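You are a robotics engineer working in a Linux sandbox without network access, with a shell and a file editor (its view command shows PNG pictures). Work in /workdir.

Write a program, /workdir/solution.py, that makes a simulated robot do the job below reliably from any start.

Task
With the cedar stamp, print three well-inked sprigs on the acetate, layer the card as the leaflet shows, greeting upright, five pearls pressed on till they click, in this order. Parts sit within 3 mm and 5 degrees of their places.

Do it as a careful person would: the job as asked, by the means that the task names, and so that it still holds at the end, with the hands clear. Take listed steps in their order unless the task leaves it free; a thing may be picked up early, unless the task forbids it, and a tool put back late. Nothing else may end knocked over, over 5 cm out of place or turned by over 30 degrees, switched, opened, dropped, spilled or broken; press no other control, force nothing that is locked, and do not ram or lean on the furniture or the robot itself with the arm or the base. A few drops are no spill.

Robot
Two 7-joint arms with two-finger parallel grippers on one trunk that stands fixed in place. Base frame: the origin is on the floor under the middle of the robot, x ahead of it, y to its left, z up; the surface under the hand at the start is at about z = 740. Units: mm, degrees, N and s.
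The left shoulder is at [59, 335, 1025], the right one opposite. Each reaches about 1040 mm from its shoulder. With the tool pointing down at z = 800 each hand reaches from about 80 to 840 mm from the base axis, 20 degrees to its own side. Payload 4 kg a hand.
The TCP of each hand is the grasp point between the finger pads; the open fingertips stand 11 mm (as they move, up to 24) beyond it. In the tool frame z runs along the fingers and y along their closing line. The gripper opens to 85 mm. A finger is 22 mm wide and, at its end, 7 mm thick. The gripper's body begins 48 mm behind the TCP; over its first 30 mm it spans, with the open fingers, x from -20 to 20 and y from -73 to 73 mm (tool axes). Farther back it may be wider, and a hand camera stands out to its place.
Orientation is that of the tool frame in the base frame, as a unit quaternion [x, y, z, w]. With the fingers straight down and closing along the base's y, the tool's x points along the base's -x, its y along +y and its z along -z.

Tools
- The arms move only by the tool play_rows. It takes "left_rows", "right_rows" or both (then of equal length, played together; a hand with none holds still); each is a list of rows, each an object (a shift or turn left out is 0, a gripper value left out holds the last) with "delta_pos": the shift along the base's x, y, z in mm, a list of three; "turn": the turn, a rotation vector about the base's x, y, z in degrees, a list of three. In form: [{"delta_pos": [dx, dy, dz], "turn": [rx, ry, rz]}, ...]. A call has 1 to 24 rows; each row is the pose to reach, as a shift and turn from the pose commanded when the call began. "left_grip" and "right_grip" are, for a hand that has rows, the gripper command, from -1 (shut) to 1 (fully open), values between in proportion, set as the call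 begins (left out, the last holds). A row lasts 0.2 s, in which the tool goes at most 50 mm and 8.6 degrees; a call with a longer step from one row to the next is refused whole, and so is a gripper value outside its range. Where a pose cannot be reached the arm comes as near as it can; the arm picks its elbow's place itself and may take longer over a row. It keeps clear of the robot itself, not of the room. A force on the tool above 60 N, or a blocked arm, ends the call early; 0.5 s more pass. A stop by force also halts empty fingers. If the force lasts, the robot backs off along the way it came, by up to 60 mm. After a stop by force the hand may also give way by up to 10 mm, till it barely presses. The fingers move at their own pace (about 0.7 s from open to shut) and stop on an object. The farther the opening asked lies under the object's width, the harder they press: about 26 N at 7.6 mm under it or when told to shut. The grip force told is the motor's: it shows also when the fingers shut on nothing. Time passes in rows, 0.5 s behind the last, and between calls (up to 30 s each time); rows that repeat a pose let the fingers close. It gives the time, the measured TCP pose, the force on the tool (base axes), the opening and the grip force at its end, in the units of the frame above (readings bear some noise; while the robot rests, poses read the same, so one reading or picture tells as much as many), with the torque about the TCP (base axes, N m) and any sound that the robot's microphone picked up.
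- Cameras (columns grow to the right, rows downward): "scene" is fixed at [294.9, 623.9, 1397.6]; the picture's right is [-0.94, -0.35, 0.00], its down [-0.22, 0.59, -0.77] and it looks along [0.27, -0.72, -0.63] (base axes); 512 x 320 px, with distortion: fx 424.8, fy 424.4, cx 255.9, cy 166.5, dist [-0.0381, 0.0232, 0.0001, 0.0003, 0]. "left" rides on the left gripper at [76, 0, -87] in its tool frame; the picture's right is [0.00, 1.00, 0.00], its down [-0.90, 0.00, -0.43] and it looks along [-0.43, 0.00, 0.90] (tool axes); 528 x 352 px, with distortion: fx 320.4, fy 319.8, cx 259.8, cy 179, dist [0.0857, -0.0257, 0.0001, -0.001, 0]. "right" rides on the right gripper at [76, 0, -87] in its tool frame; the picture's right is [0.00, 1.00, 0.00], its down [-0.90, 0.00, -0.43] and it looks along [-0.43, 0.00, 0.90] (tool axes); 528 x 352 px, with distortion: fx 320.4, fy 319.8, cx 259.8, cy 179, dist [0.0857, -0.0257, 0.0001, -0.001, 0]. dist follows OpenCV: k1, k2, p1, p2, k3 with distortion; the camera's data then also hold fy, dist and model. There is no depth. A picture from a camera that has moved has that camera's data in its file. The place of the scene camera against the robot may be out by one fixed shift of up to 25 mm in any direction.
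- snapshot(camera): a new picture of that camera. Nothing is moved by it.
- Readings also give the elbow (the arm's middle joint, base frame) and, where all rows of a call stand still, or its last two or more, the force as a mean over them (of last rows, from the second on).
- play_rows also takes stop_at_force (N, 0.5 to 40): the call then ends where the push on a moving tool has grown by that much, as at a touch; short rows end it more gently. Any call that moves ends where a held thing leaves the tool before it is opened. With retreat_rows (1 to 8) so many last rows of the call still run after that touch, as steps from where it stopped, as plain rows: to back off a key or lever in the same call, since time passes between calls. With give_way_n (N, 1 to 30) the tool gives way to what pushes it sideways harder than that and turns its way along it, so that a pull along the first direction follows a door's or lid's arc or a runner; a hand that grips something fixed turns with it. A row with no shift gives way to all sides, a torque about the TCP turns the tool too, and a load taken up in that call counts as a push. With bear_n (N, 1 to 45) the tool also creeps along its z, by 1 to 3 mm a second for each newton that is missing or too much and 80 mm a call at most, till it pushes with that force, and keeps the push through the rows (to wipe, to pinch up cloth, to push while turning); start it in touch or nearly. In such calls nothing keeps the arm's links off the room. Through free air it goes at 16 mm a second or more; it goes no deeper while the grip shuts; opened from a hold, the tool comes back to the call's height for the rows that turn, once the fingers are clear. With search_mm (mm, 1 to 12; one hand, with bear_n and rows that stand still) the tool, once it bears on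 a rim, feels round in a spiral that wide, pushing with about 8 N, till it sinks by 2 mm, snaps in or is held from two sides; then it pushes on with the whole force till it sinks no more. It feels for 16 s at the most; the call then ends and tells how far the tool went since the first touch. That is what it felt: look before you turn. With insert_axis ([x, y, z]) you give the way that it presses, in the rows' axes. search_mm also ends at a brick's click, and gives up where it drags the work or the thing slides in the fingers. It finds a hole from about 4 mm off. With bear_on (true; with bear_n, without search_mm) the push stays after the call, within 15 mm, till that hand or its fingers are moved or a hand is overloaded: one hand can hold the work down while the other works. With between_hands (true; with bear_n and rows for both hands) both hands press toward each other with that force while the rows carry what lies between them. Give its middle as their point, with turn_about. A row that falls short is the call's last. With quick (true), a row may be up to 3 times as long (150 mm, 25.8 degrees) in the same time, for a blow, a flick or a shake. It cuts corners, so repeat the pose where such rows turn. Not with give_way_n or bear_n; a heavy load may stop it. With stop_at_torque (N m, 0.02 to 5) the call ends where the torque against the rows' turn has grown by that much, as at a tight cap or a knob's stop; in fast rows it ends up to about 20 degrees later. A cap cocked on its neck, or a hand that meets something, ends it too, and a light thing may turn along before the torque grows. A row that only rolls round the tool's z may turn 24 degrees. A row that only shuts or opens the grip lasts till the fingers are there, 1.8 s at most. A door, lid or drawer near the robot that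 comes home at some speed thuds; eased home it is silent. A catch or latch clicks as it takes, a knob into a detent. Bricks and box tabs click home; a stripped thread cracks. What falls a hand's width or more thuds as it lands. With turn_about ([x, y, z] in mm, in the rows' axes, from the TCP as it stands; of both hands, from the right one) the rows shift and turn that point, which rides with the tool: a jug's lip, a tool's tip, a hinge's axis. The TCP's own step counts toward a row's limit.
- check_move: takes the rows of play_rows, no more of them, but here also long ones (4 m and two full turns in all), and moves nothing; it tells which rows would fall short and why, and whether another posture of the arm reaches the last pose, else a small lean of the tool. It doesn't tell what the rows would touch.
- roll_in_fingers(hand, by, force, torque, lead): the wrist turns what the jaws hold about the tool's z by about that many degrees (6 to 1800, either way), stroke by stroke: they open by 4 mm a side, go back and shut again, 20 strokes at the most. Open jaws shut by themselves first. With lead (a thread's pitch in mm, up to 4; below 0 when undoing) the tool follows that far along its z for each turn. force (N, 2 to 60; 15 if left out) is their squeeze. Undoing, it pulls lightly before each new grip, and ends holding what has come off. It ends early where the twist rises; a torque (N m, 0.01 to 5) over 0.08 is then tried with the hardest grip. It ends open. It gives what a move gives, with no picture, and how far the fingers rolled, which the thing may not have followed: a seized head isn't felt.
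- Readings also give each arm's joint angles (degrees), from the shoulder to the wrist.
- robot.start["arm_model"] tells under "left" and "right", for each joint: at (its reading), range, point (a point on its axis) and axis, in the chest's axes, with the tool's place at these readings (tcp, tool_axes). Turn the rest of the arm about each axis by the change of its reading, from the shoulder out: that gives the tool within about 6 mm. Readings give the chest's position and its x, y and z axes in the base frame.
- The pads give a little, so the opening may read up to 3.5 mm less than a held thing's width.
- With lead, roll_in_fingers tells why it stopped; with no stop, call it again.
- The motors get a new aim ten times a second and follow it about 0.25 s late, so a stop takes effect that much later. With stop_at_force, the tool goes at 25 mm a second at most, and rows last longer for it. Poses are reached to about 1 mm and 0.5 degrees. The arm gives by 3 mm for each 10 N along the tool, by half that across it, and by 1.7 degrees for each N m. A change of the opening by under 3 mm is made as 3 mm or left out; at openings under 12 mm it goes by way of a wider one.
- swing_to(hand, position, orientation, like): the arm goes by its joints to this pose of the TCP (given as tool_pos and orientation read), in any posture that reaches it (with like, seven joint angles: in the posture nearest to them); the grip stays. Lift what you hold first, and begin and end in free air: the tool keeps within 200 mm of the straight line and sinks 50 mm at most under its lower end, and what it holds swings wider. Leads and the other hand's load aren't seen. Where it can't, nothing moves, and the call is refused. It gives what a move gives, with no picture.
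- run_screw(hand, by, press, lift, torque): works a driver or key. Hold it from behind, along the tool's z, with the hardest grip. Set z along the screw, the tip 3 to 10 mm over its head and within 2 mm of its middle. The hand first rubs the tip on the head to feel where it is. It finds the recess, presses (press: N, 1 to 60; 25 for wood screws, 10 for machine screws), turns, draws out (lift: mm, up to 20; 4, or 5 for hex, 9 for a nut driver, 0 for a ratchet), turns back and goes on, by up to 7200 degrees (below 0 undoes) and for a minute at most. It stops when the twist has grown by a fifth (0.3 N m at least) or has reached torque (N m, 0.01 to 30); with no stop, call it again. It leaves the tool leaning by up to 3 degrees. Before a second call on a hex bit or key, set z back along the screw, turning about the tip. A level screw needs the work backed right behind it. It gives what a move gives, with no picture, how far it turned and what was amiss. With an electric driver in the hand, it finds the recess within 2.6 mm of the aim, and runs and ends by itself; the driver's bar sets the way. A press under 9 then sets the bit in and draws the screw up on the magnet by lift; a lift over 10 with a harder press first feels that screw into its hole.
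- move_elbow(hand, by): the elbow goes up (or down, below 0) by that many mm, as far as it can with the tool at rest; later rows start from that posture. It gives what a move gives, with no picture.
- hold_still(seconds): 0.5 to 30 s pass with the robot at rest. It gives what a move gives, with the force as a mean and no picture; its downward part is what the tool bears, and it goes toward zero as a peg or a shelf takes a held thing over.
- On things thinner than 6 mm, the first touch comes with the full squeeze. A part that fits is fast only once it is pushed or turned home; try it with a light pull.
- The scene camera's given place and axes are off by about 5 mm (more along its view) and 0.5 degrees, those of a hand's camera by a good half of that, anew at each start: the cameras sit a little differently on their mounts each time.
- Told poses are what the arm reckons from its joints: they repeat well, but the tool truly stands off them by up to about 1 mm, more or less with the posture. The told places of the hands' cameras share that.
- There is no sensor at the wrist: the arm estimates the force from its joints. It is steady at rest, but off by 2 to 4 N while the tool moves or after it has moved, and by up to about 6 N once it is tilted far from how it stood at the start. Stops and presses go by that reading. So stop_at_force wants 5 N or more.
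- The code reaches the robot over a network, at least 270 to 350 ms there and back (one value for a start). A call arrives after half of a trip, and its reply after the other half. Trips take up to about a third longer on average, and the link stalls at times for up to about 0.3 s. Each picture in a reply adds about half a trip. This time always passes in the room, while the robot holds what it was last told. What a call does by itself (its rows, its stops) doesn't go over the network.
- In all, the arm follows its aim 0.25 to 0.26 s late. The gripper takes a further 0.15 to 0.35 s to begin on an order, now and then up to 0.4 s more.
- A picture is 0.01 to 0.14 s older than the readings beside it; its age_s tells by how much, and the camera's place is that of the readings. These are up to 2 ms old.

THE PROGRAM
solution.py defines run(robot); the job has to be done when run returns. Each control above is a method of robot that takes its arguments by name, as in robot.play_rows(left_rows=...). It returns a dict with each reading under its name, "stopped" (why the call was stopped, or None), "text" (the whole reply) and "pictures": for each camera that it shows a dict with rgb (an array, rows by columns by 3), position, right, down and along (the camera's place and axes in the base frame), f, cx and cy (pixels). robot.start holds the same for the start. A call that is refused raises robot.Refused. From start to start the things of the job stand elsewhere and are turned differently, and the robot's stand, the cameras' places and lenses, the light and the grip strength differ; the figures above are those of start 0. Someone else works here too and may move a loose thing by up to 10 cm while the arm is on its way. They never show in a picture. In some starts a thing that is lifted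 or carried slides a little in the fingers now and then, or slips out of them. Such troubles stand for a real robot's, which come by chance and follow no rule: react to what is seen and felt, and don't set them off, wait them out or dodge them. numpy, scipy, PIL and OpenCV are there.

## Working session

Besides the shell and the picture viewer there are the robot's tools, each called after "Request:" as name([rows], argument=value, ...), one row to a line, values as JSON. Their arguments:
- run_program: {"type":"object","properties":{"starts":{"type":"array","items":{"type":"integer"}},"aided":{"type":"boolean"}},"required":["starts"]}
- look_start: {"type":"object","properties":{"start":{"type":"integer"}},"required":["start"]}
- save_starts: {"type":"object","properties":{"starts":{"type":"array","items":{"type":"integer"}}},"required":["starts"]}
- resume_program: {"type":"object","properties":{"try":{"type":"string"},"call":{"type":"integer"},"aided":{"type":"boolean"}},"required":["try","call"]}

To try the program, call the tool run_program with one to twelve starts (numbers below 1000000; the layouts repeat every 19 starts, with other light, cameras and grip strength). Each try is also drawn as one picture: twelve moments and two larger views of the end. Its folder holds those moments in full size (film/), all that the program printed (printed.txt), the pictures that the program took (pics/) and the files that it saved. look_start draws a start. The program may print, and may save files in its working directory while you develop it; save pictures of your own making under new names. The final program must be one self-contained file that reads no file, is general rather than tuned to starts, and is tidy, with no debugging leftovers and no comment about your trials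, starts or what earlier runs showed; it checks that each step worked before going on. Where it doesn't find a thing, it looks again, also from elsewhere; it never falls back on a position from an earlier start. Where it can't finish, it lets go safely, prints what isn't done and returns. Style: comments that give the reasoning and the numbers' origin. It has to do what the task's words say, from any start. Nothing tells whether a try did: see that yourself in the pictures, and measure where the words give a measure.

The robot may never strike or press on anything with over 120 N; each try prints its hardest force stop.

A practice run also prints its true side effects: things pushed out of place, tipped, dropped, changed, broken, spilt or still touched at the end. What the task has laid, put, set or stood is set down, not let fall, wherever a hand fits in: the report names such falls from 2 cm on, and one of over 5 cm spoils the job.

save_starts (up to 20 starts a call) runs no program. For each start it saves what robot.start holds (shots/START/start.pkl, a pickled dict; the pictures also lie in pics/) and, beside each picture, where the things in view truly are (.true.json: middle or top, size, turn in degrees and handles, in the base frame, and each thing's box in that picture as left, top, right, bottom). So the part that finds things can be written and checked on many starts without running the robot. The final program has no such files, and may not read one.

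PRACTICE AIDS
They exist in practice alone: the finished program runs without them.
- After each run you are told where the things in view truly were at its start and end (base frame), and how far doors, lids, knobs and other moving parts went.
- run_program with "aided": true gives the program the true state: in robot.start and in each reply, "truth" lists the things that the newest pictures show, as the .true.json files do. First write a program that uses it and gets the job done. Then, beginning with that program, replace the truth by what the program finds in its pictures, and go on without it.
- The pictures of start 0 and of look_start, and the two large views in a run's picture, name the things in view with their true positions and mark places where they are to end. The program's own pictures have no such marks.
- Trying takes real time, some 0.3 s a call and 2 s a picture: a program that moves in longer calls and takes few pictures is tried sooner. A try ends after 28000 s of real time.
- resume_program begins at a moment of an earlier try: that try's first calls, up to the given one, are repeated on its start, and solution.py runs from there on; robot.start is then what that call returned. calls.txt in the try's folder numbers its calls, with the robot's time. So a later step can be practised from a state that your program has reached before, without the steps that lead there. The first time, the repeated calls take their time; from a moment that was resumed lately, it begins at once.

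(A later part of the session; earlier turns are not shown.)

Request:
run_program(starts=[223,224,225,226,227,228,229,230,231,232,233,234])

```text
start 223: the program ran to its end; ended at 1018 s after 521 calls; force stops 0; side effects: none; picture: runs/079_start223/film.png
truly, at the start (base frame, mm): cedar stamp middle [670.0, 315.0, 758.0], turned -90.0 degrees; framed acetate window middle [540.0, 260.0, 750.0], turned -90.0 degrees; red ribbon band middle [660.0, -140.0, 757.0], turned -90.0 degrees; green spacer band middle [738.0, -140.0, 757.0], turned -90.0 degrees; gold card frame middle [540.0, -140.0, 757.0], turned -90.0 degrees; cream greeting band middle [495.0, 60.0, 757.0], turned -90.0 degrees; white holly band middle [742.0, 60.0, 761.0], turned -90.0 degrees; large red pearl middle [740.0, 190.0, 754.0], turned -90.0 degrees; large red pearl middle [675.0, 190.0, 754.0], turned -90.0 degrees; large red pearl middle [740.0, 248.0, 754.0], turned -90.0 degrees; large red pearl middle [675.0, 248.0, 754.0], turned -90.0 degrees; large red pearl middle [740.0, 306.0, 754.0], turned -90.0 degrees; green ink pad middle [565.0, 440.0, 748.0], turned -90.0 degrees; music paper card back middle [620.0, 60.0, 764.0], turned -90.0 degrees; card project board middle [620.0, 60.0, 755.0], turned -90.0 degrees
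truly, at the end (base frame, mm): cedar stamp middle [670.0, 316.0, 758.0], turned -90.0 degrees; framed acetate window middle [621.0, 59.0, 760.0], turned -90.0 degrees; red ribbon band middle [574.0, 58.0, 753.0], turned -90.0 degrees; green spacer band middle [674.0, 59.0, 753.0], turned -90.0 degrees; gold card frame middle [621.0, 59.0, 767.0], turned -90.0 degrees; cream greeting band middle [566.0, 59.0, 771.0], turned -90.0 degrees; white holly band middle [678.0, 59.0, 775.0], turned -90.0 degrees; large red pearl middle [565.0, 115.0, 782.0], turned 16.0 degrees; large red pearl middle [677.0, 3.0, 782.0], turned 31.0 degrees; large red pearl middle [565.0, 3.0, 782.0], turned -64.0 degrees; large red pearl middle [678.0, 59.0, 781.0], turned -149.0 degrees; large red pearl middle [677.0, 115.0, 782.0], turned 109.0 degrees; music paper card back middle [621.0, 59.0, 764.0], turned -90.0 degrees; card project board middle [620.0, 60.0, 755.0], turned -90.0 degrees; green ink pad middle [559.0, 440.0, 748.0], turned -91.0 degrees; card leaflet middle [918.0, 74.0, 873.0], turned -91.0 degrees
done: the sprigs
done: the green band
done: the red band
done: the acetate window
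done: the gold frame
done: the holly band
done: the greeting band
done: the pearls

start 224: the program ran to its end; ended at 848 s after 471 calls; force stops 0; side effects: none; picture: runs/079_start224/film.png
truly, at the start (base frame, mm): cedar stamp middle [670.0, 215.0, 758.0], turned -90.0 degrees; framed acetate window middle [540.0, 160.0, 750.0], turned -90.0 degrees; red ribbon band middle [660.0, -240.0, 757.0], turned -90.0 degrees; green spacer band middle [738.0, -240.0, 757.0], turned -90.0 degrees; gold card frame middle [540.0, -240.0, 757.0], turned -90.0 degrees; cream greeting band middle [495.0, -40.0, 757.0], turned -90.0 degrees; white holly band middle [730.0, -2.0, 761.0], turned -98.0 degrees; large red pearl middle [740.0, 90.0, 754.0], turned -90.0 degrees; large red pearl middle [675.0, 90.0, 754.0], turned -90.0 degrees; large red pearl middle [740.0, 148.0, 754.0], turned -90.0 degrees; large red pearl middle [675.0, 148.0, 754.0], turned -90.0 degrees; large red pearl middle [740.0, 206.0, 754.0], turned -90.0 degrees; music paper card back middle [620.0, -40.0, 764.0], turned -90.0 degrees; card project board middle [620.0, -40.0, 755.0], turned -90.0 degrees; green ink pad middle [565.0, 340.0, 748.0], turned -90.0 degrees; red napkin middle [564.0, -495.0, 757.0], its own corners [[630.0, -397.0, 745.0], [587.0, -464.0, 740.0], [488.0, -590.0, 741.0], [609.0, -483.0, 778.0]], 28% lying open
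truly, at the end (base frame, mm): cedar stamp middle [671.0, 215.0, 758.0], turned -90.0 degrees; framed acetate window middle [621.0, -41.0, 760.0], turned -90.0 degrees; red ribbon band middle [575.0, -41.0, 753.0], turned -90.0 degrees; green spacer band middle [674.0, -41.0, 753.0], turned -90.0 degrees; gold card frame middle [621.0, -41.0, 767.0], turned -90.0 degrees; cream greeting band middle [566.0, -41.0, 771.0], turned -90.0 degrees; white holly band middle [678.0, -41.0, 775.0], turned -90.0 degrees; large red pearl middle [565.0, 15.0, 782.0], turned -106.0 degrees; large red pearl middle [677.0, -97.0, 782.0], turned -15.0 degrees; large red pearl middle [565.0, -97.0, 782.0], turned -30.0 degrees; large red pearl middle [678.0, -41.0, 781.0], turned -151.0 degrees; large red pearl middle [677.0, 15.0, 782.0], turned -134.0 degrees; music paper card back middle [621.0, -41.0, 764.0], turned -90.0 degrees; card project board middle [620.0, -40.0, 755.0], turned -90.0 degrees; green ink pad middle [564.0, 342.0, 748.0], turned -90.0 degrees; card leaflet middle [918.0, -17.0, 873.0], turned -89.0 degrees
done: the sprigs
done: the green band
done: the red band
done: the acetate window
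done: the gold frame
done: the holly band
done: the greeting band
the pearl slipped out of the fingers
done: the pearls

start 225: the program ran to its end; ended at 1125 s after 608 calls; force stops 0; side effects: none; picture: runs/079_start225/film.png
truly, at the start (base frame, mm): cedar stamp middle [670.0, 215.0, 758.0], turned -90.0 degrees; framed acetate window middle [540.0, 160.0, 750.0], turned -90.0 degrees; red ribbon band middle [660.0, -240.0, 757.0], turned -90.0 degrees; green spacer band middle [738.0, -240.0, 757.0], turned -90.0 degrees; gold card frame middle [540.0, -240.0, 757.0], turned -90.0 degrees; cream greeting band middle [495.0, -40.0, 757.0], turned -90.0 degrees; white holly band middle [742.0, -40.0, 761.0], turned -90.0 degrees; large red pearl middle [740.0, 90.0, 754.0], turned -90.0 degrees; large red pearl middle [675.0, 90.0, 754.0], turned -90.0 degrees; large red pearl middle [740.0, 148.0, 754.0], turned -90.0 degrees; large red pearl middle [675.0, 148.0, 754.0], turned -90.0 degrees; large red pearl middle [740.0, 206.0, 754.0], turned -90.0 degrees; green ink pad middle [565.0, 340.0, 748.0], turned -90.0 degrees; music paper card back middle [620.0, -40.0, 764.0], turned -90.0 degrees; card project board middle [620.0, -40.0, 755.0], turned -90.0 degrees; red napkin middle [564.0, -495.0, 757.0], its own corners [[629.0, -398.0, 745.0], [587.0, -464.0, 740.0], [487.0, -590.0, 741.0], [609.0, -483.0, 778.0]], 28% lying open
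truly, at the end (base frame, mm): cedar stamp middle [670.0, 215.0, 758.0], turned -90.0 degrees; framed acetate window middle [622.0, -41.0, 760.0], turned -90.0 degrees; red ribbon band middle [575.0, -41.0, 753.0], turned -90.0 degrees; green spacer band middle [674.0, -40.0, 753.0], turned -90.0 degrees; gold card frame middle [621.0, -41.0, 767.0], turned -90.0 degrees; cream greeting band middle [565.0, -41.0, 771.0], turned -90.0 degrees; white holly band middle [678.0, -40.0, 775.0], turned -90.0 degrees; large red pearl middle [565.0, 15.0, 782.0], turned -119.0 degrees; large red pearl middle [677.0, -97.0, 782.0], turned -15.0 degrees; large red pearl middle [565.0, -97.0, 782.0], turned -30.0 degrees; large red pearl middle [678.0, -40.0, 781.0], turned -100.0 degrees; large red pearl middle [677.0, 15.0, 782.0], turned -75.0 degrees; music paper card back middle [621.0, -41.0, 764.0], turned -90.0 degrees; card project board middle [620.0, -40.0, 755.0], turned -90.0 degrees; green ink pad middle [563.0, 341.0, 748.0], turned -91.0 degrees; card leaflet middle [920.0, -54.0, 873.0], turned -90.0 degrees
the stamp slipped out of the fingers
done: the sprigs
done: the green band
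done: the red band
done: the acetate window
done: the gold frame
done: the holly band
done: the greeting band
the pearl slipped out of the fingers
done: the pearls

start 226: the program ran to its end; ended at 799 s after 441 calls; force stops 0; side effects: none; picture: runs/079_start226/film.png
truly, at the start (base frame, mm): cedar stamp middle [670.0, 165.0, 758.0], turned -90.0 degrees; framed acetate window middle [540.0, 110.0, 750.0], turned -90.0 degrees; red ribbon band middle [660.0, -290.0, 757.0], turned -90.0 degrees; green spacer band middle [738.0, -290.0, 757.0], turned -90.0 degrees; gold card frame middle [540.0, -290.0, 757.0], turned -90.0 degrees; cream greeting band middle [495.0, -90.0, 757.0], turned -90.0 degrees; white holly band middle [742.0, -90.0, 761.0], turned -90.0 degrees; large red pearl middle [740.0, 40.0, 754.0], turned -90.0 degrees; large red pearl middle [675.0, 40.0, 754.0], turned -90.0 degrees; large red pearl middle [740.0, 98.0, 754.0], turned -90.0 degrees; large red pearl middle [675.0, 98.0, 754.0], turned -90.0 degrees; large red pearl middle [699.0, 289.0, 748.0], turned -104.0 degrees; green ink pad middle [565.0, 290.0, 748.0], turned -90.0 degrees; music paper card back middle [620.0, -90.0, 764.0], turned -90.0 degrees; card project board middle [620.0, -90.0, 755.0], turned -90.0 degrees
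truly, at the end (base frame, mm): cedar stamp middle [671.0, 165.0, 758.0], turned -90.0 degrees; framed acetate window middle [622.0, -91.0, 760.0], turned -90.0 degrees; red ribbon band middle [574.0, -91.0, 753.0], turned -90.0 degrees; green spacer band middle [674.0, -91.0, 753.0], turned -90.0 degrees; gold card frame middle [621.0, -91.0, 767.0], turned -90.0 degrees; cream greeting band middle [566.0, -91.0, 771.0], turned -90.0 degrees; white holly band middle [678.0, -91.0, 775.0], turned -90.0 degrees; large red pearl middle [565.0, -35.0, 782.0], turned -105.0 degrees; large red pearl middle [677.0, -147.0, 782.0], turned -16.0 degrees; large red pearl middle [565.0, -147.0, 782.0], turned -75.0 degrees; large red pearl middle [678.0, -91.0, 781.0], turned 0.0 degrees; large red pearl middle [677.0, -35.0, 782.0], turned 32.0 degrees; music paper card back middle [621.0, -91.0, 764.0], turned -90.0 degrees; card project board middle [620.0, -90.0, 755.0], turned -90.0 degrees; green ink pad middle [562.0, 289.0, 748.0], turned -92.0 degrees; card leaflet middle [931.0, -141.0, 873.0], turned -90.0 degrees
done: the sprigs
done: the green band
done: the red band
done: the acetate window
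done: the gold frame
done: the holly band
done: the greeting band
done: the pearls

start 227: the program ran to its end; ended at 864 s after 454 calls; force stops 0; side effects: none; picture: runs/079_start227/film.png
truly, at the start (base frame, mm): cedar stamp middle [670.0, 315.0, 758.0], turned -90.0 degrees; framed acetate window middle [540.0, 260.0, 750.0], turned -90.0 degrees; red ribbon band middle [660.0, -140.0, 757.0], turned -90.0 degrees; green spacer band middle [738.0, -140.0, 757.0], turned -90.0 degrees; gold card frame middle [540.0, -140.0, 757.0], turned -90.0 degrees; cream greeting band middle [495.0, 60.0, 757.0], turned -90.0 degrees; white holly band middle [742.0, 60.0, 761.0], turned -90.0 degrees; large red pearl middle [740.0, 190.0, 754.0], turned -90.0 degrees; large red pearl middle [675.0, 190.0, 754.0], turned -90.0 degrees; large red pearl middle [740.0, 248.0, 754.0], turned -90.0 degrees; large red pearl middle [675.0, 248.0, 754.0], turned -90.0 degrees; large red pearl middle [740.0, 306.0, 754.0], turned -90.0 degrees; green ink pad middle [565.0, 440.0, 748.0], turned -90.0 degrees; music paper card back middle [620.0, 60.0, 764.0], turned -90.0 degrees; card project board middle [620.0, 60.0, 755.0], turned -90.0 degrees
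truly, at the end (base frame, mm): cedar stamp middle [671.0, 315.0, 758.0], turned -90.0 degrees; framed acetate window middle [621.0, 59.0, 760.0], turned -90.0 degrees; red ribbon band middle [575.0, 58.0, 753.0], turned -90.0 degrees; green spacer band middle [674.0, 59.0, 753.0], turned -90.0 degrees; gold card frame middle [621.0, 59.0, 767.0], turned -90.0 degrees; cream greeting band middle [565.0, 59.0, 771.0], turned -90.0 degrees; white holly band middle [678.0, 58.0, 775.0], turned -90.0 degrees; large red pearl middle [565.0, 115.0, 782.0], turned 0.0 degrees; large red pearl middle [677.0, 3.0, 782.0], turned -75.0 degrees; large red pearl middle [565.0, 3.0, 782.0], turned -111.0 degrees; large red pearl middle [678.0, 58.0, 781.0], turned -149.0 degrees; large red pearl middle [677.0, 115.0, 782.0], turned 119.0 degrees; music paper card back middle [621.0, 59.0, 764.0], turned -90.0 degrees; card project board middle [620.0, 60.0, 755.0], turned -90.0 degrees; green ink pad middle [563.0, 440.0, 748.0], turned -90.0 degrees; card leaflet middle [929.0, 59.0, 873.0], turned -91.0 degrees
done: the sprigs
done: the green band
done: the red band
done: the acetate window
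done: the gold frame
done: the holly band
the greeting band slipped out of the fingers
done: the greeting band
done: the pearls

start 228: the program ran to its end; ended at 781 s after 427 calls; force stops 0; side effects: none; picture: runs/079_start228/film.png
truly, at the start (base frame, mm): cedar stamp middle [670.0, 165.0, 758.0], turned -90.0 degrees; framed acetate window middle [540.0, 110.0, 750.0], turned -90.0 degrees; red ribbon band middle [660.0, -290.0, 757.0], turned -90.0 degrees; green spacer band middle [738.0, -290.0, 757.0], turned -90.0 degrees; gold card frame middle [540.0, -290.0, 757.0], turned -90.0 degrees; cream greeting band middle [495.0, -90.0, 757.0], turned -90.0 degrees; white holly band middle [742.0, -90.0, 761.0], turned -90.0 degrees; large red pearl middle [740.0, 40.0, 754.0], turned -90.0 degrees; large red pearl middle [675.0, 40.0, 754.0], turned -90.0 degrees; large red pearl middle [740.0, 98.0, 754.0], turned -90.0 degrees; large red pearl middle [675.0, 98.0, 754.0], turned -90.0 degrees; large red pearl middle [720.0, 294.0, 748.0], turned 62.0 degrees; green ink pad middle [565.0, 290.0, 748.0], turned -90.0 degrees; music paper card back middle [620.0, -90.0, 764.0], turned -90.0 degrees; card project board middle [620.0, -90.0, 755.0], turned -90.0 degrees
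truly, at the end (base frame, mm): cedar stamp middle [671.0, 165.0, 758.0], turned -90.0 degrees; framed acetate window middle [622.0, -90.0, 760.0], turned -90.0 degrees; red ribbon band middle [575.0, -90.0, 753.0], turned -90.0 degrees; green spacer band middle [674.0, -91.0, 753.0], turned -90.0 degrees; gold card frame middle [620.0, -90.0, 767.0], turned -90.0 degrees; cream greeting band middle [566.0, -90.0, 771.0], turned -90.0 degrees; white holly band middle [677.0, -90.0, 775.0], turned -90.0 degrees; large red pearl middle [565.0, -34.0, 782.0], turned -112.0 degrees; large red pearl middle [677.0, -146.0, 782.0], turned -21.0 degrees; large red pearl middle [565.0, -146.0, 782.0], turned -51.0 degrees; large red pearl middle [677.0, -90.0, 781.0], turned 5.0 degrees; large red pearl middle [677.0, -34.0, 782.0], turned 172.0 degrees; music paper card back middle [621.0, -90.0, 764.0], turned -90.0 degrees; card project board middle [620.0, -90.0, 755.0], turned -90.0 degrees; green ink pad middle [565.0, 291.0, 748.0], turned -90.0 degrees; card leaflet middle [931.0, -132.0, 873.0], turned -90.0 degrees
done: the sprigs
done: the green band
done: the red band
done: the acetate window
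done: the gold frame
done: the holly band
done: the greeting band
done: the pearls

start 229: the program ran to its end; ended at 925 s after 521 calls; force stops 0; side effects: none; picture: runs/079_start229/film.png
truly, at the start (base frame, mm): cedar stamp middle [670.0, 165.0, 758.0], turned -90.0 degrees; framed acetate window middle [540.0, 110.0, 750.0], turned -90.0 degrees; red ribbon band middle [660.0, -290.0, 757.0], turned -90.0 degrees; green spacer band middle [738.0, -290.0, 757.0], turned -90.0 degrees; gold card frame middle [540.0, -290.0, 757.0], turned -90.0 degrees; cream greeting band middle [495.0, -90.0, 757.0], turned -90.0 degrees; white holly band middle [742.0, -90.0, 761.0], turned -90.0 degrees; large red pearl middle [740.0, 40.0, 754.0], turned -90.0 degrees; large red pearl middle [675.0, 40.0, 754.0], turned -90.0 degrees; large red pearl middle [740.0, 98.0, 754.0], turned -90.0 degrees; large red pearl middle [675.0, 98.0, 754.0], turned -90.0 degrees; large red pearl middle [699.0, 294.0, 748.0], turned -145.0 degrees; music paper card back middle [620.0, -90.0, 764.0], turned -90.0 degrees; card project board middle [620.0, -90.0, 755.0], turned -90.0 degrees; green ink pad middle [565.0, 290.0, 748.0], turned -90.0 degrees; red napkin middle [564.0, -545.0, 757.0], its own corners [[630.0, -447.0, 745.0], [587.0, -514.0, 740.0], [488.0, -640.0, 741.0], [609.0, -533.0, 778.0]], 28% lying open
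truly, at the end (base frame, mm): cedar stamp middle [670.0, 166.0, 758.0], turned -90.0 degrees; framed acetate window middle [621.0, -89.0, 760.0], turned -90.0 degrees; red ribbon band middle [575.0, -90.0, 753.0], turned -90.0 degrees; green spacer band middle [674.0, -90.0, 753.0], turned -90.0 degrees; gold card frame middle [620.0, -89.0, 767.0], turned -90.0 degrees; cream greeting band middle [566.0, -90.0, 771.0], turned -90.0 degrees; white holly band middle [678.0, -91.0, 775.0], turned -90.0 degrees; large red pearl middle [565.0, -34.0, 782.0], turned -105.0 degrees; large red pearl middle [677.0, -146.0, 782.0], turned -16.0 degrees; large red pearl middle [565.0, -146.0, 782.0], turned -31.0 degrees; large red pearl middle [678.0, -91.0, 781.0], turned 0.0 degrees; large red pearl middle [677.0, -34.0, 782.0], turned 155.0 degrees; music paper card back middle [621.0, -90.0, 764.0], turned -90.0 degrees; card project board middle [620.0, -90.0, 755.0], turned -90.0 degrees; card leaflet middle [914.0, -98.0, 873.0], turned -92.0 degrees; green ink pad middle [566.0, 293.0, 748.0], turned -91.0 degrees
the stamp slipped out of the fingers
done: the sprigs
done: the green band
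done: the red band
done: the acetate window
done: the gold frame
done: the holly band
done: the greeting band
done: the pearls

start 230: the program ran to its end; ended at 893 s after 482 calls; force stops 0; side effects: none; picture: runs/079_start230/film.png
truly, at the start (base frame, mm): cedar stamp middle [670.0, 315.0, 758.0], turned -90.0 degrees; framed acetate window middle [540.0, 260.0, 750.0], turned -90.0 degrees; red ribbon band middle [660.0, -140.0, 757.0], turned -90.0 degrees; green spacer band middle [738.0, -140.0, 757.0], turned -90.0 degrees; gold card frame middle [540.0, -140.0, 757.0], turned -90.0 degrees; cream greeting band middle [495.0, 60.0, 757.0], turned -90.0 degrees; white holly band middle [717.0, 84.0, 757.0], turned -86.0 degrees; large red pearl middle [740.0, 190.0, 754.0], turned -90.0 degrees; large red pearl middle [675.0, 190.0, 754.0], turned -90.0 degrees; large red pearl middle [740.0, 248.0, 754.0], turned -90.0 degrees; large red pearl middle [675.0, 248.0, 754.0], turned -90.0 degrees; large red pearl middle [740.0, 306.0, 754.0], turned -90.0 degrees; green ink pad middle [565.0, 440.0, 748.0], turned -90.0 degrees; music paper card back middle [620.0, 60.0, 764.0], turned -90.0 degrees; card project board middle [620.0, 60.0, 755.0], turned -90.0 degrees
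truly, at the end (base frame, mm): cedar stamp middle [671.0, 315.0, 758.0], turned -90.0 degrees; framed acetate window middle [622.0, 60.0, 760.0], turned -90.0 degrees; red ribbon band middle [574.0, 60.0, 753.0], turned -90.0 degrees; green spacer band middle [674.0, 60.0, 753.0], turned -90.0 degrees; gold card frame middle [622.0, 60.0, 767.0], turned -90.0 degrees; cream greeting band middle [566.0, 60.0, 771.0], turned -90.0 degrees; white holly band middle [678.0, 60.0, 775.0], turned -90.0 degrees; large red pearl middle [565.0, 116.0, 782.0], turned 0.0 degrees; large red pearl middle [677.0, 4.0, 782.0], turned -75.0 degrees; large red pearl middle [565.0, 4.0, 782.0], turned -151.0 degrees; large red pearl middle [678.0, 60.0, 781.0], turned -149.0 degrees; large red pearl middle [677.0, 116.0, 782.0], turned 45.0 degrees; music paper card back middle [621.0, 60.0, 764.0], turned -90.0 degrees; card project board middle [621.0, 60.0, 755.0], turned -90.0 degrees; green ink pad middle [564.0, 440.0, 748.0], turned -91.0 degrees; card leaflet middle [914.0, 92.0, 873.0], turned -89.0 degrees
done: the sprigs
done: the green band
done: the red band
done: the acetate window
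done: the gold frame
done: the holly band
done: the greeting band
done: the pearls

start 231: the program ran to its end; ended at 874 s after 473 calls; force stops 0; side effects: none; picture: runs/079_start231/film.png
truly, at the start (base frame, mm): cedar stamp middle [670.0, 315.0, 758.0], turned -90.0 degrees; framed acetate window middle [540.0, 260.0, 750.0], turned -90.0 degrees; red ribbon band middle [660.0, -140.0, 757.0], turned -90.0 degrees; green spacer band middle [738.0, -140.0, 757.0], turned -90.0 degrees; gold card frame middle [540.0, -140.0, 757.0], turned -90.0 degrees; cream greeting band middle [495.0, 60.0, 757.0], turned -90.0 degrees; white holly band middle [742.0, 60.0, 761.0], turned -90.0 degrees; large red pearl middle [740.0, 190.0, 754.0], turned -90.0 degrees; large red pearl middle [675.0, 190.0, 754.0], turned -90.0 degrees; large red pearl middle [740.0, 248.0, 754.0], turned -90.0 degrees; large red pearl middle [675.0, 248.0, 754.0], turned -90.0 degrees; large red pearl middle [740.0, 306.0, 754.0], turned -90.0 degrees; green ink pad middle [565.0, 440.0, 748.0], turned -90.0 degrees; music paper card back middle [620.0, 60.0, 764.0], turned -90.0 degrees; card project board middle [620.0, 60.0, 755.0], turned -90.0 degrees
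truly, at the end (base frame, mm): cedar stamp middle [671.0, 315.0, 758.0], turned -90.0 degrees; framed acetate window middle [621.0, 58.0, 760.0], turned -90.0 degrees; red ribbon band middle [574.0, 59.0, 753.0], turned -90.0 degrees; green spacer band middle [674.0, 58.0, 753.0], turned -90.0 degrees; gold card frame middle [621.0, 58.0, 767.0], turned -90.0 degrees; cream greeting band middle [565.0, 59.0, 771.0], turned -90.0 degrees; white holly band middle [678.0, 59.0, 775.0], turned -90.0 degrees; large red pearl middle [565.0, 115.0, 782.0], turned 0.0 degrees; large red pearl middle [677.0, 3.0, 782.0], turned -30.0 degrees; large red pearl middle [565.0, 3.0, 782.0], turned -151.0 degrees; large red pearl middle [678.0, 59.0, 781.0], turned -146.0 degrees; large red pearl middle [677.0, 115.0, 782.0], turned 65.0 degrees; music paper card back middle [621.0, 59.0, 764.0], turned -90.0 degrees; card project board middle [620.0, 60.0, 755.0], turned -90.0 degrees; green ink pad middle [563.0, 440.0, 748.0], turned -90.0 degrees; card leaflet middle [915.0, 90.0, 873.0], turned -90.0 degrees
done: the sprigs
done: the green band
done: the red band
done: the acetate window
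done: the gold frame
done: the holly band
done: the greeting band
done: the pearls

start 232: the program ran to its end; ended at 806 s after 421 calls; force stops 0; side effects: none; picture: runs/079_start232/film.png
truly, at the start (base frame, mm): cedar stamp middle [670.0, 165.0, 758.0], turned -90.0 degrees; framed acetate window middle [540.0, 110.0, 750.0], turned -90.0 degrees; red ribbon band middle [660.0, -290.0, 757.0], turned -90.0 degrees; green spacer band middle [738.0, -290.0, 757.0], turned -90.0 degrees; gold card frame middle [540.0, -290.0, 757.0], turned -90.0 degrees; cream greeting band middle [495.0, -90.0, 757.0], turned -90.0 degrees; white holly band middle [753.0, -55.0, 761.0], turned 86.0 degrees; large red pearl middle [740.0, 40.0, 754.0], turned -90.0 degrees; large red pearl middle [675.0, 40.0, 754.0], turned -90.0 degrees; large red pearl middle [740.0, 98.0, 754.0], turned -90.0 degrees; large red pearl middle [675.0, 98.0, 754.0], turned -90.0 degrees; large red pearl middle [679.0, 285.0, 748.0], turned -27.0 degrees; green ink pad middle [565.0, 290.0, 748.0], turned -90.0 degrees; music paper card back middle [620.0, -90.0, 764.0], turned -90.0 degrees; card project board middle [620.0, -90.0, 755.0], turned -90.0 degrees
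truly, at the end (base frame, mm): cedar stamp middle [671.0, 165.0, 758.0], turned -90.0 degrees; framed acetate window middle [621.0, -90.0, 760.0], turned -90.0 degrees; red ribbon band middle [574.0, -91.0, 753.0], turned -90.0 degrees; green spacer band middle [674.0, -90.0, 753.0], turned -90.0 degrees; gold card frame middle [621.0, -90.0, 767.0], turned -90.0 degrees; cream greeting band middle [565.0, -90.0, 771.0], turned -90.0 degrees; white holly band middle [677.0, -90.0, 775.0], turned 90.0 degrees; large red pearl middle [565.0, -34.0, 782.0], turned -106.0 degrees; large red pearl middle [677.0, -146.0, 782.0], turned 15.0 degrees; large red pearl middle [565.0, -146.0, 782.0], turned -45.0 degrees; large red pearl middle [677.0, -90.0, 781.0], turned 0.0 degrees; large red pearl middle [677.0, -34.0, 782.0], turned 63.0 degrees; music paper card back middle [621.0, -90.0, 764.0], turned -90.0 degrees; card project board middle [620.0, -90.0, 755.0], turned -90.0 degrees; card leaflet middle [908.0, -90.0, 873.0], turned -90.0 degrees; green ink pad middle [563.0, 292.0, 748.0], turned -91.0 degrees
done: the sprigs
done: the green band
done: the red band
done: the acetate window
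done: the gold frame
done: the holly band
done: the greeting band
done: the pearls

start 233: the program ran to its end; ended at 807 s after 434 calls; force stops 0; side effects: none; picture: runs/079_start233/film.png
truly, at the start (base frame, mm): cedar stamp middle [670.0, 315.0, 758.0], turned -90.0 degrees; framed acetate window middle [540.0, 260.0, 750.0], turned -90.0 degrees; red ribbon band middle [660.0, -140.0, 757.0], turned -90.0 degrees; green spacer band middle [738.0, -140.0, 757.0], turned -90.0 degrees; gold card frame middle [540.0, -140.0, 757.0], turned -90.0 degrees; cream greeting band middle [495.0, 60.0, 757.0], turned -90.0 degrees; white holly band middle [742.0, 60.0, 761.0], turned -90.0 degrees; large red pearl middle [740.0, 190.0, 754.0], turned -90.0 degrees; large red pearl middle [675.0, 190.0, 754.0], turned -90.0 degrees; large red pearl middle [740.0, 248.0, 754.0], turned -90.0 degrees; large red pearl middle [675.0, 248.0, 754.0], turned -90.0 degrees; large red pearl middle [740.0, 306.0, 754.0], turned -90.0 degrees; green ink pad middle [565.0, 440.0, 748.0], turned -90.0 degrees; music paper card back middle [620.0, 60.0, 764.0], turned -90.0 degrees; card project board middle [620.0, 60.0, 755.0], turned -90.0 degrees
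truly, at the end (base frame, mm): cedar stamp middle [670.0, 316.0, 758.0], turned -90.0 degrees; framed acetate window middle [621.0, 60.0, 760.0], turned -90.0 degrees; red ribbon band middle [575.0, 60.0, 753.0], turned -90.0 degrees; green spacer band middle [673.0, 59.0, 753.0], turned -90.0 degrees; gold card frame middle [621.0, 60.0, 767.0], turned -90.0 degrees; cream greeting band middle [566.0, 60.0, 771.0], turned -90.0 degrees; white holly band middle [677.0, 60.0, 775.0], turned -91.0 degrees; large red pearl middle [566.0, 116.0, 782.0], turned 0.0 degrees; large red pearl middle [677.0, 3.0, 782.0], turned -15.0 degrees; large red pearl middle [565.0, 4.0, 782.0], turned -75.0 degrees; large red pearl middle [677.0, 60.0, 781.0], turned 60.0 degrees; large red pearl middle [678.0, 115.0, 782.0], turned 45.0 degrees; music paper card back middle [621.0, 60.0, 764.0], turned -90.0 degrees; card project board middle [621.0, 60.0, 755.0], turned -90.0 degrees; green ink pad middle [559.0, 436.0, 748.0], turned -92.0 degrees; card leaflet middle [923.0, 112.0, 873.0], turned -89.0 degrees
done: the sprigs
done: the green band
done: the red band
done: the acetate window
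done: the gold frame
done: the holly band
done: the greeting band
done: the pearls

start 234: the program ran to its end; ended at 804 s after 435 calls; force stops 0; side effects: none; picture: runs/079_start234/film.png
truly, at the start (base frame, mm): cedar stamp middle [670.0, 265.0, 758.0], turned -90.0 degrees; framed acetate window middle [540.0, 210.0, 750.0], turned -90.0 degrees; red ribbon band middle [660.0, -190.0, 757.0], turned -90.0 degrees; green spacer band middle [738.0, -190.0, 757.0], turned -90.0 degrees; gold card frame middle [540.0, -190.0, 757.0], turned -90.0 degrees; cream greeting band middle [495.0, 10.0, 757.0], turned -90.0 degrees; white holly band middle [742.0, 10.0, 761.0], turned -90.0 degrees; large red pearl middle [740.0, 140.0, 754.0], turned -90.0 degrees; large red pearl middle [675.0, 140.0, 754.0], turned -90.0 degrees; large red pearl middle [740.0, 198.0, 754.0], turned -90.0 degrees; large red pearl middle [675.0, 198.0, 754.0], turned -90.0 degrees; large red pearl middle [740.0, 256.0, 754.0], turned -90.0 degrees; green ink pad middle [565.0, 390.0, 748.0], turned -90.0 degrees; music paper card back middle [620.0, 10.0, 764.0], turned -90.0 degrees; card project board middle [620.0, 10.0, 755.0], turned -90.0 degrees
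truly, at the end (base frame, mm): cedar stamp middle [671.0, 265.0, 758.0], turned -90.0 degrees; framed acetate window middle [621.0, 9.0, 760.0], turned -90.0 degrees; red ribbon band middle [575.0, 9.0, 753.0], turned -90.0 degrees; green spacer band middle [674.0, 9.0, 753.0], turned -90.0 degrees; gold card frame middle [621.0, 9.0, 767.0], turned -90.0 degrees; cream greeting band middle [566.0, 9.0, 771.0], turned -90.0 degrees; white holly band middle [678.0, 8.0, 775.0], turned -90.0 degrees; large red pearl middle [565.0, 65.0, 782.0], turned -114.0 degrees; large red pearl middle [678.0, 8.0, 781.0], turned 44.0 degrees; large red pearl middle [565.0, -47.0, 782.0], turned 90.0 degrees; large red pearl middle [677.0, -47.0, 782.0], turned 118.0 degrees; large red pearl middle [677.0, 65.0, 782.0], turned 70.0 degrees; music paper card back middle [621.0, 9.0, 764.0], turned -90.0 degrees; card project board middle [621.0, 10.0, 755.0], turned -90.0 degrees; green ink pad middle [562.0, 391.0, 748.0], turned -90.0 degrees; card leaflet middle [924.0, -6.0, 873.0], turned -91.0 degrees
done: the sprigs
done: the green band
done: the red band
done: the acetate window
done: the gold frame
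done: the holly band
done: the greeting band
done: the pearls
```

```bash
cd /workdir/dev; python t69.py 079 2>&1 | tail -12; python - <<'E'
import glob, json, cv2, numpy as np
ims=[]
for d in sorted(glob.glob('/workdir/runs/079_*')):
    f=sorted(glob.glob(d+'/pics/*right.png'))[-1]
    im=cv2.imread(f)[20:290,150:450]
    im=cv2.rotate(im,cv2.ROTATE_90_COUNTERCLOCKWISE); im=cv2.resize(im,None,fx=1.15,fy=1.15)
    cv2.putText(im,d[-3:],(4,18),0,0.6,(0,0,255),2); ims.append(im)
cv2.imwrite('/workdir/pics/final_cards.png',np.vstack([np.hstack(ims[i:i+4]) for i in (0,4,8)]))
E
```

```text
079_start223 /252_left.json [539.41 259.49 916.9 ]
079_start224 /212_left.json [541.05 158.2  915.7 ]
079_start225 /349_left.json [540.29 159.1  915.8 ]
079_start226 /205_left.json [541.5 111.3 915.3]
079_start227 /203_left.json [540.18 260.7  915.6 ]
079_start228 /197_left.json [539.98 109.4  916.2 ]
079_start229 /268_left.json [540.39 111.2  916.2 ]
079_start230 /254_left.json [540.92 260.1  915.7 ]
079_start231 /256_left.json [539.87 259.9  914.8 ]
079_start232 /199_left.json [540.57 108.4  915.9 ]
079_start233 /200_left.json [539.83 259.6  914.6 ]
079_start234 /204_left.json [541.17 209.3  915.5 ]
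```

View /workdir/pics/o.png

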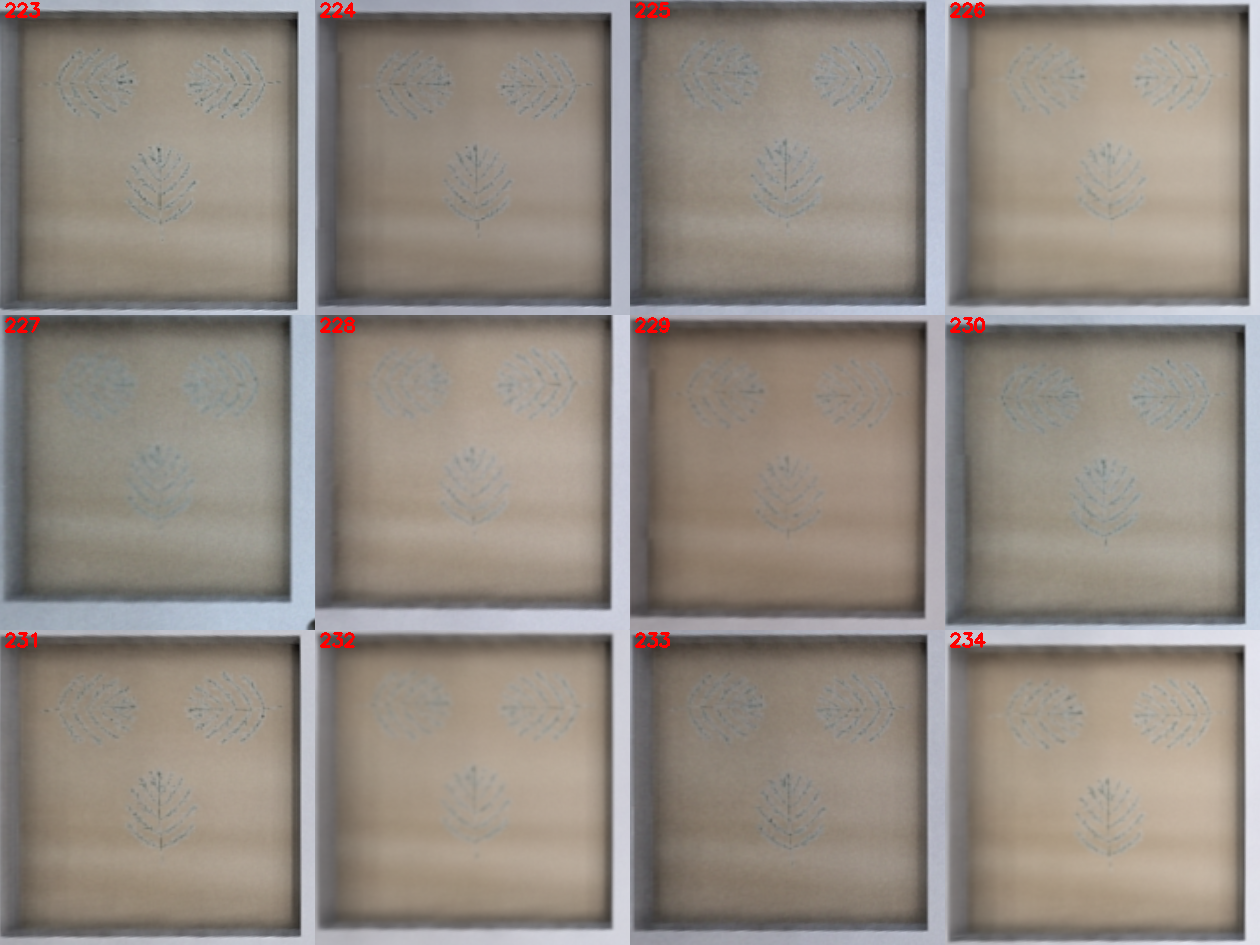

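View /workdir/pics/final_cards.png

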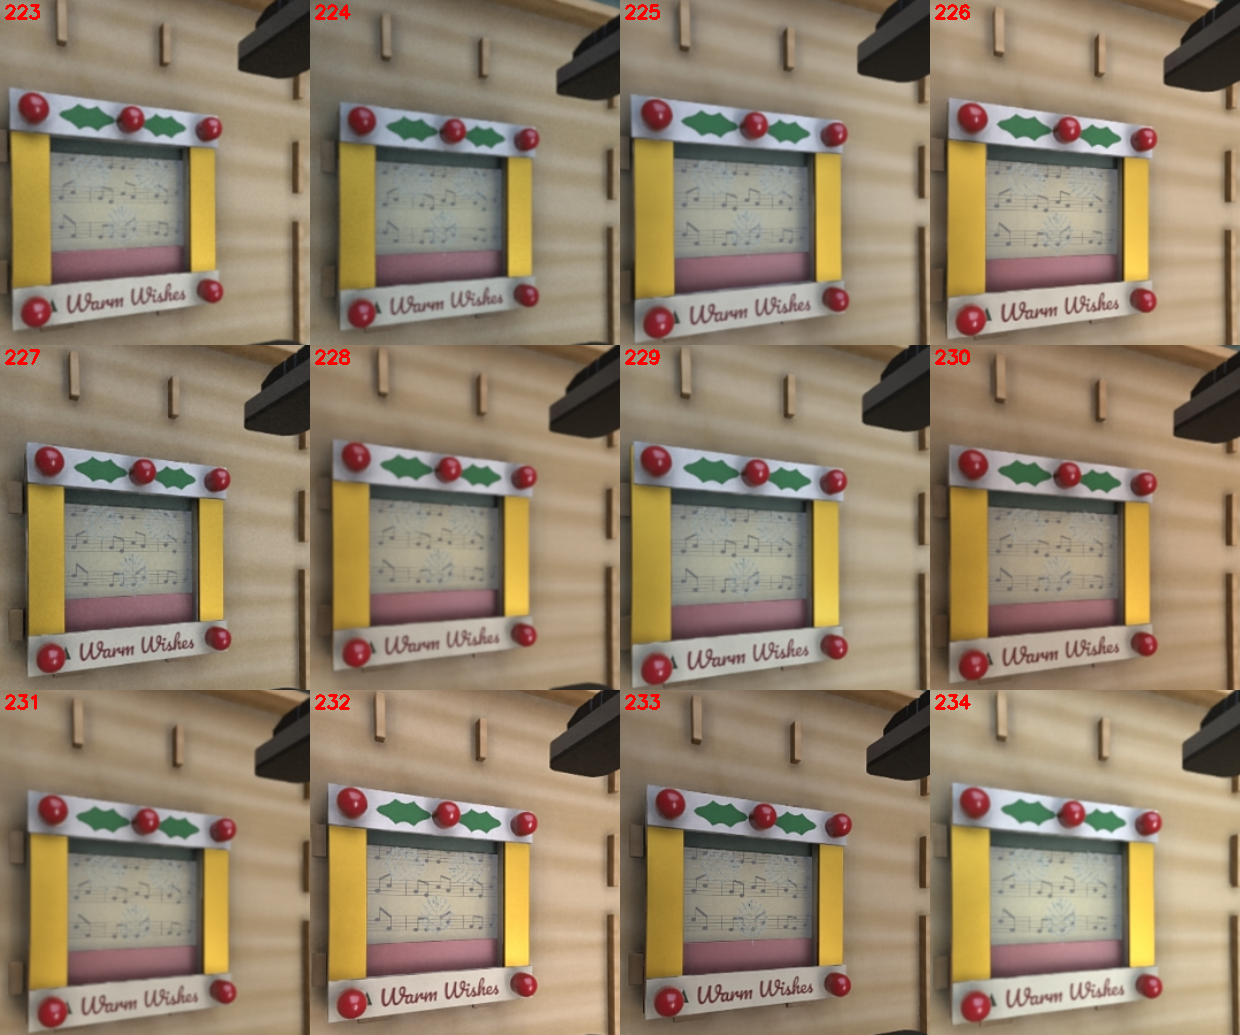

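```bash
cd /workdir; cmp solution.py runs/079_start234/solution.py && cmp solution.py runs/077_start211/solution.py && echo same as tested; head -24 solution.py; grep -n -i "truth\|pickle\|open(\|imwrite\|debug\|TODO\|trial\|earlier run\|start [0-9]" solution.py; grep -n "print(" solution.py; grep -c slipped runs/07[79]_*/printed.txt | grep -v ':0'
```

```text
same as tested
"""Window card: stamp three sprigs, stack the layers on the pegs, press five pearls on.

Everything is found with the hand cameras. A colour template gives a thing's rough
place, and its known outline, fitted to the picture's edges, gives its pose. The holes
leave under 1 mm of play round the pegs, so a held layer and the card are measured in
one picture, where most errors of camera and arm cancel.

Units are mm, degrees and N. A pose is a 4 x 4 matrix in the base frame. A thing's own
frame has its origin in the middle of its top face, x towards the card's upper edge,
y to the card's left and z up. A hand's frame is the tool's, turned so that z points up
as well: the fingers close along y, and the camera looks towards +x.
"""
import contextlib
import functools
import itertools
from dataclasses import dataclass, replace

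import cv2
import numpy as np
from scipy.ndimage import gaussian_filter1d, median_filter
from scipy.spatial import cKDTree
from scipy.spatial.transform import Rotation

inv = np.linalg.inv
690:def shows_print(picture, frame):
1095:        print("done:", self.to_do.pop(0))
1488:                print(trouble)
1555:            places = [place for place in places if not shows_print(picture, self.thing(WINDOW).frame @ place)]
1584:                print(trouble)
1690:                print(trouble)
1755:                print(trouble)
1791:                print(trouble)
1838:        print(f"{trouble}; not done: {', '.join(job.to_do)}")
runs/077_start214/printed.txt:1
runs/079_start224/printed.txt:1
runs/079_start225/printed.txt:2
runs/079_start227/printed.txt:1
runs/079_start229/printed.txt:1
```

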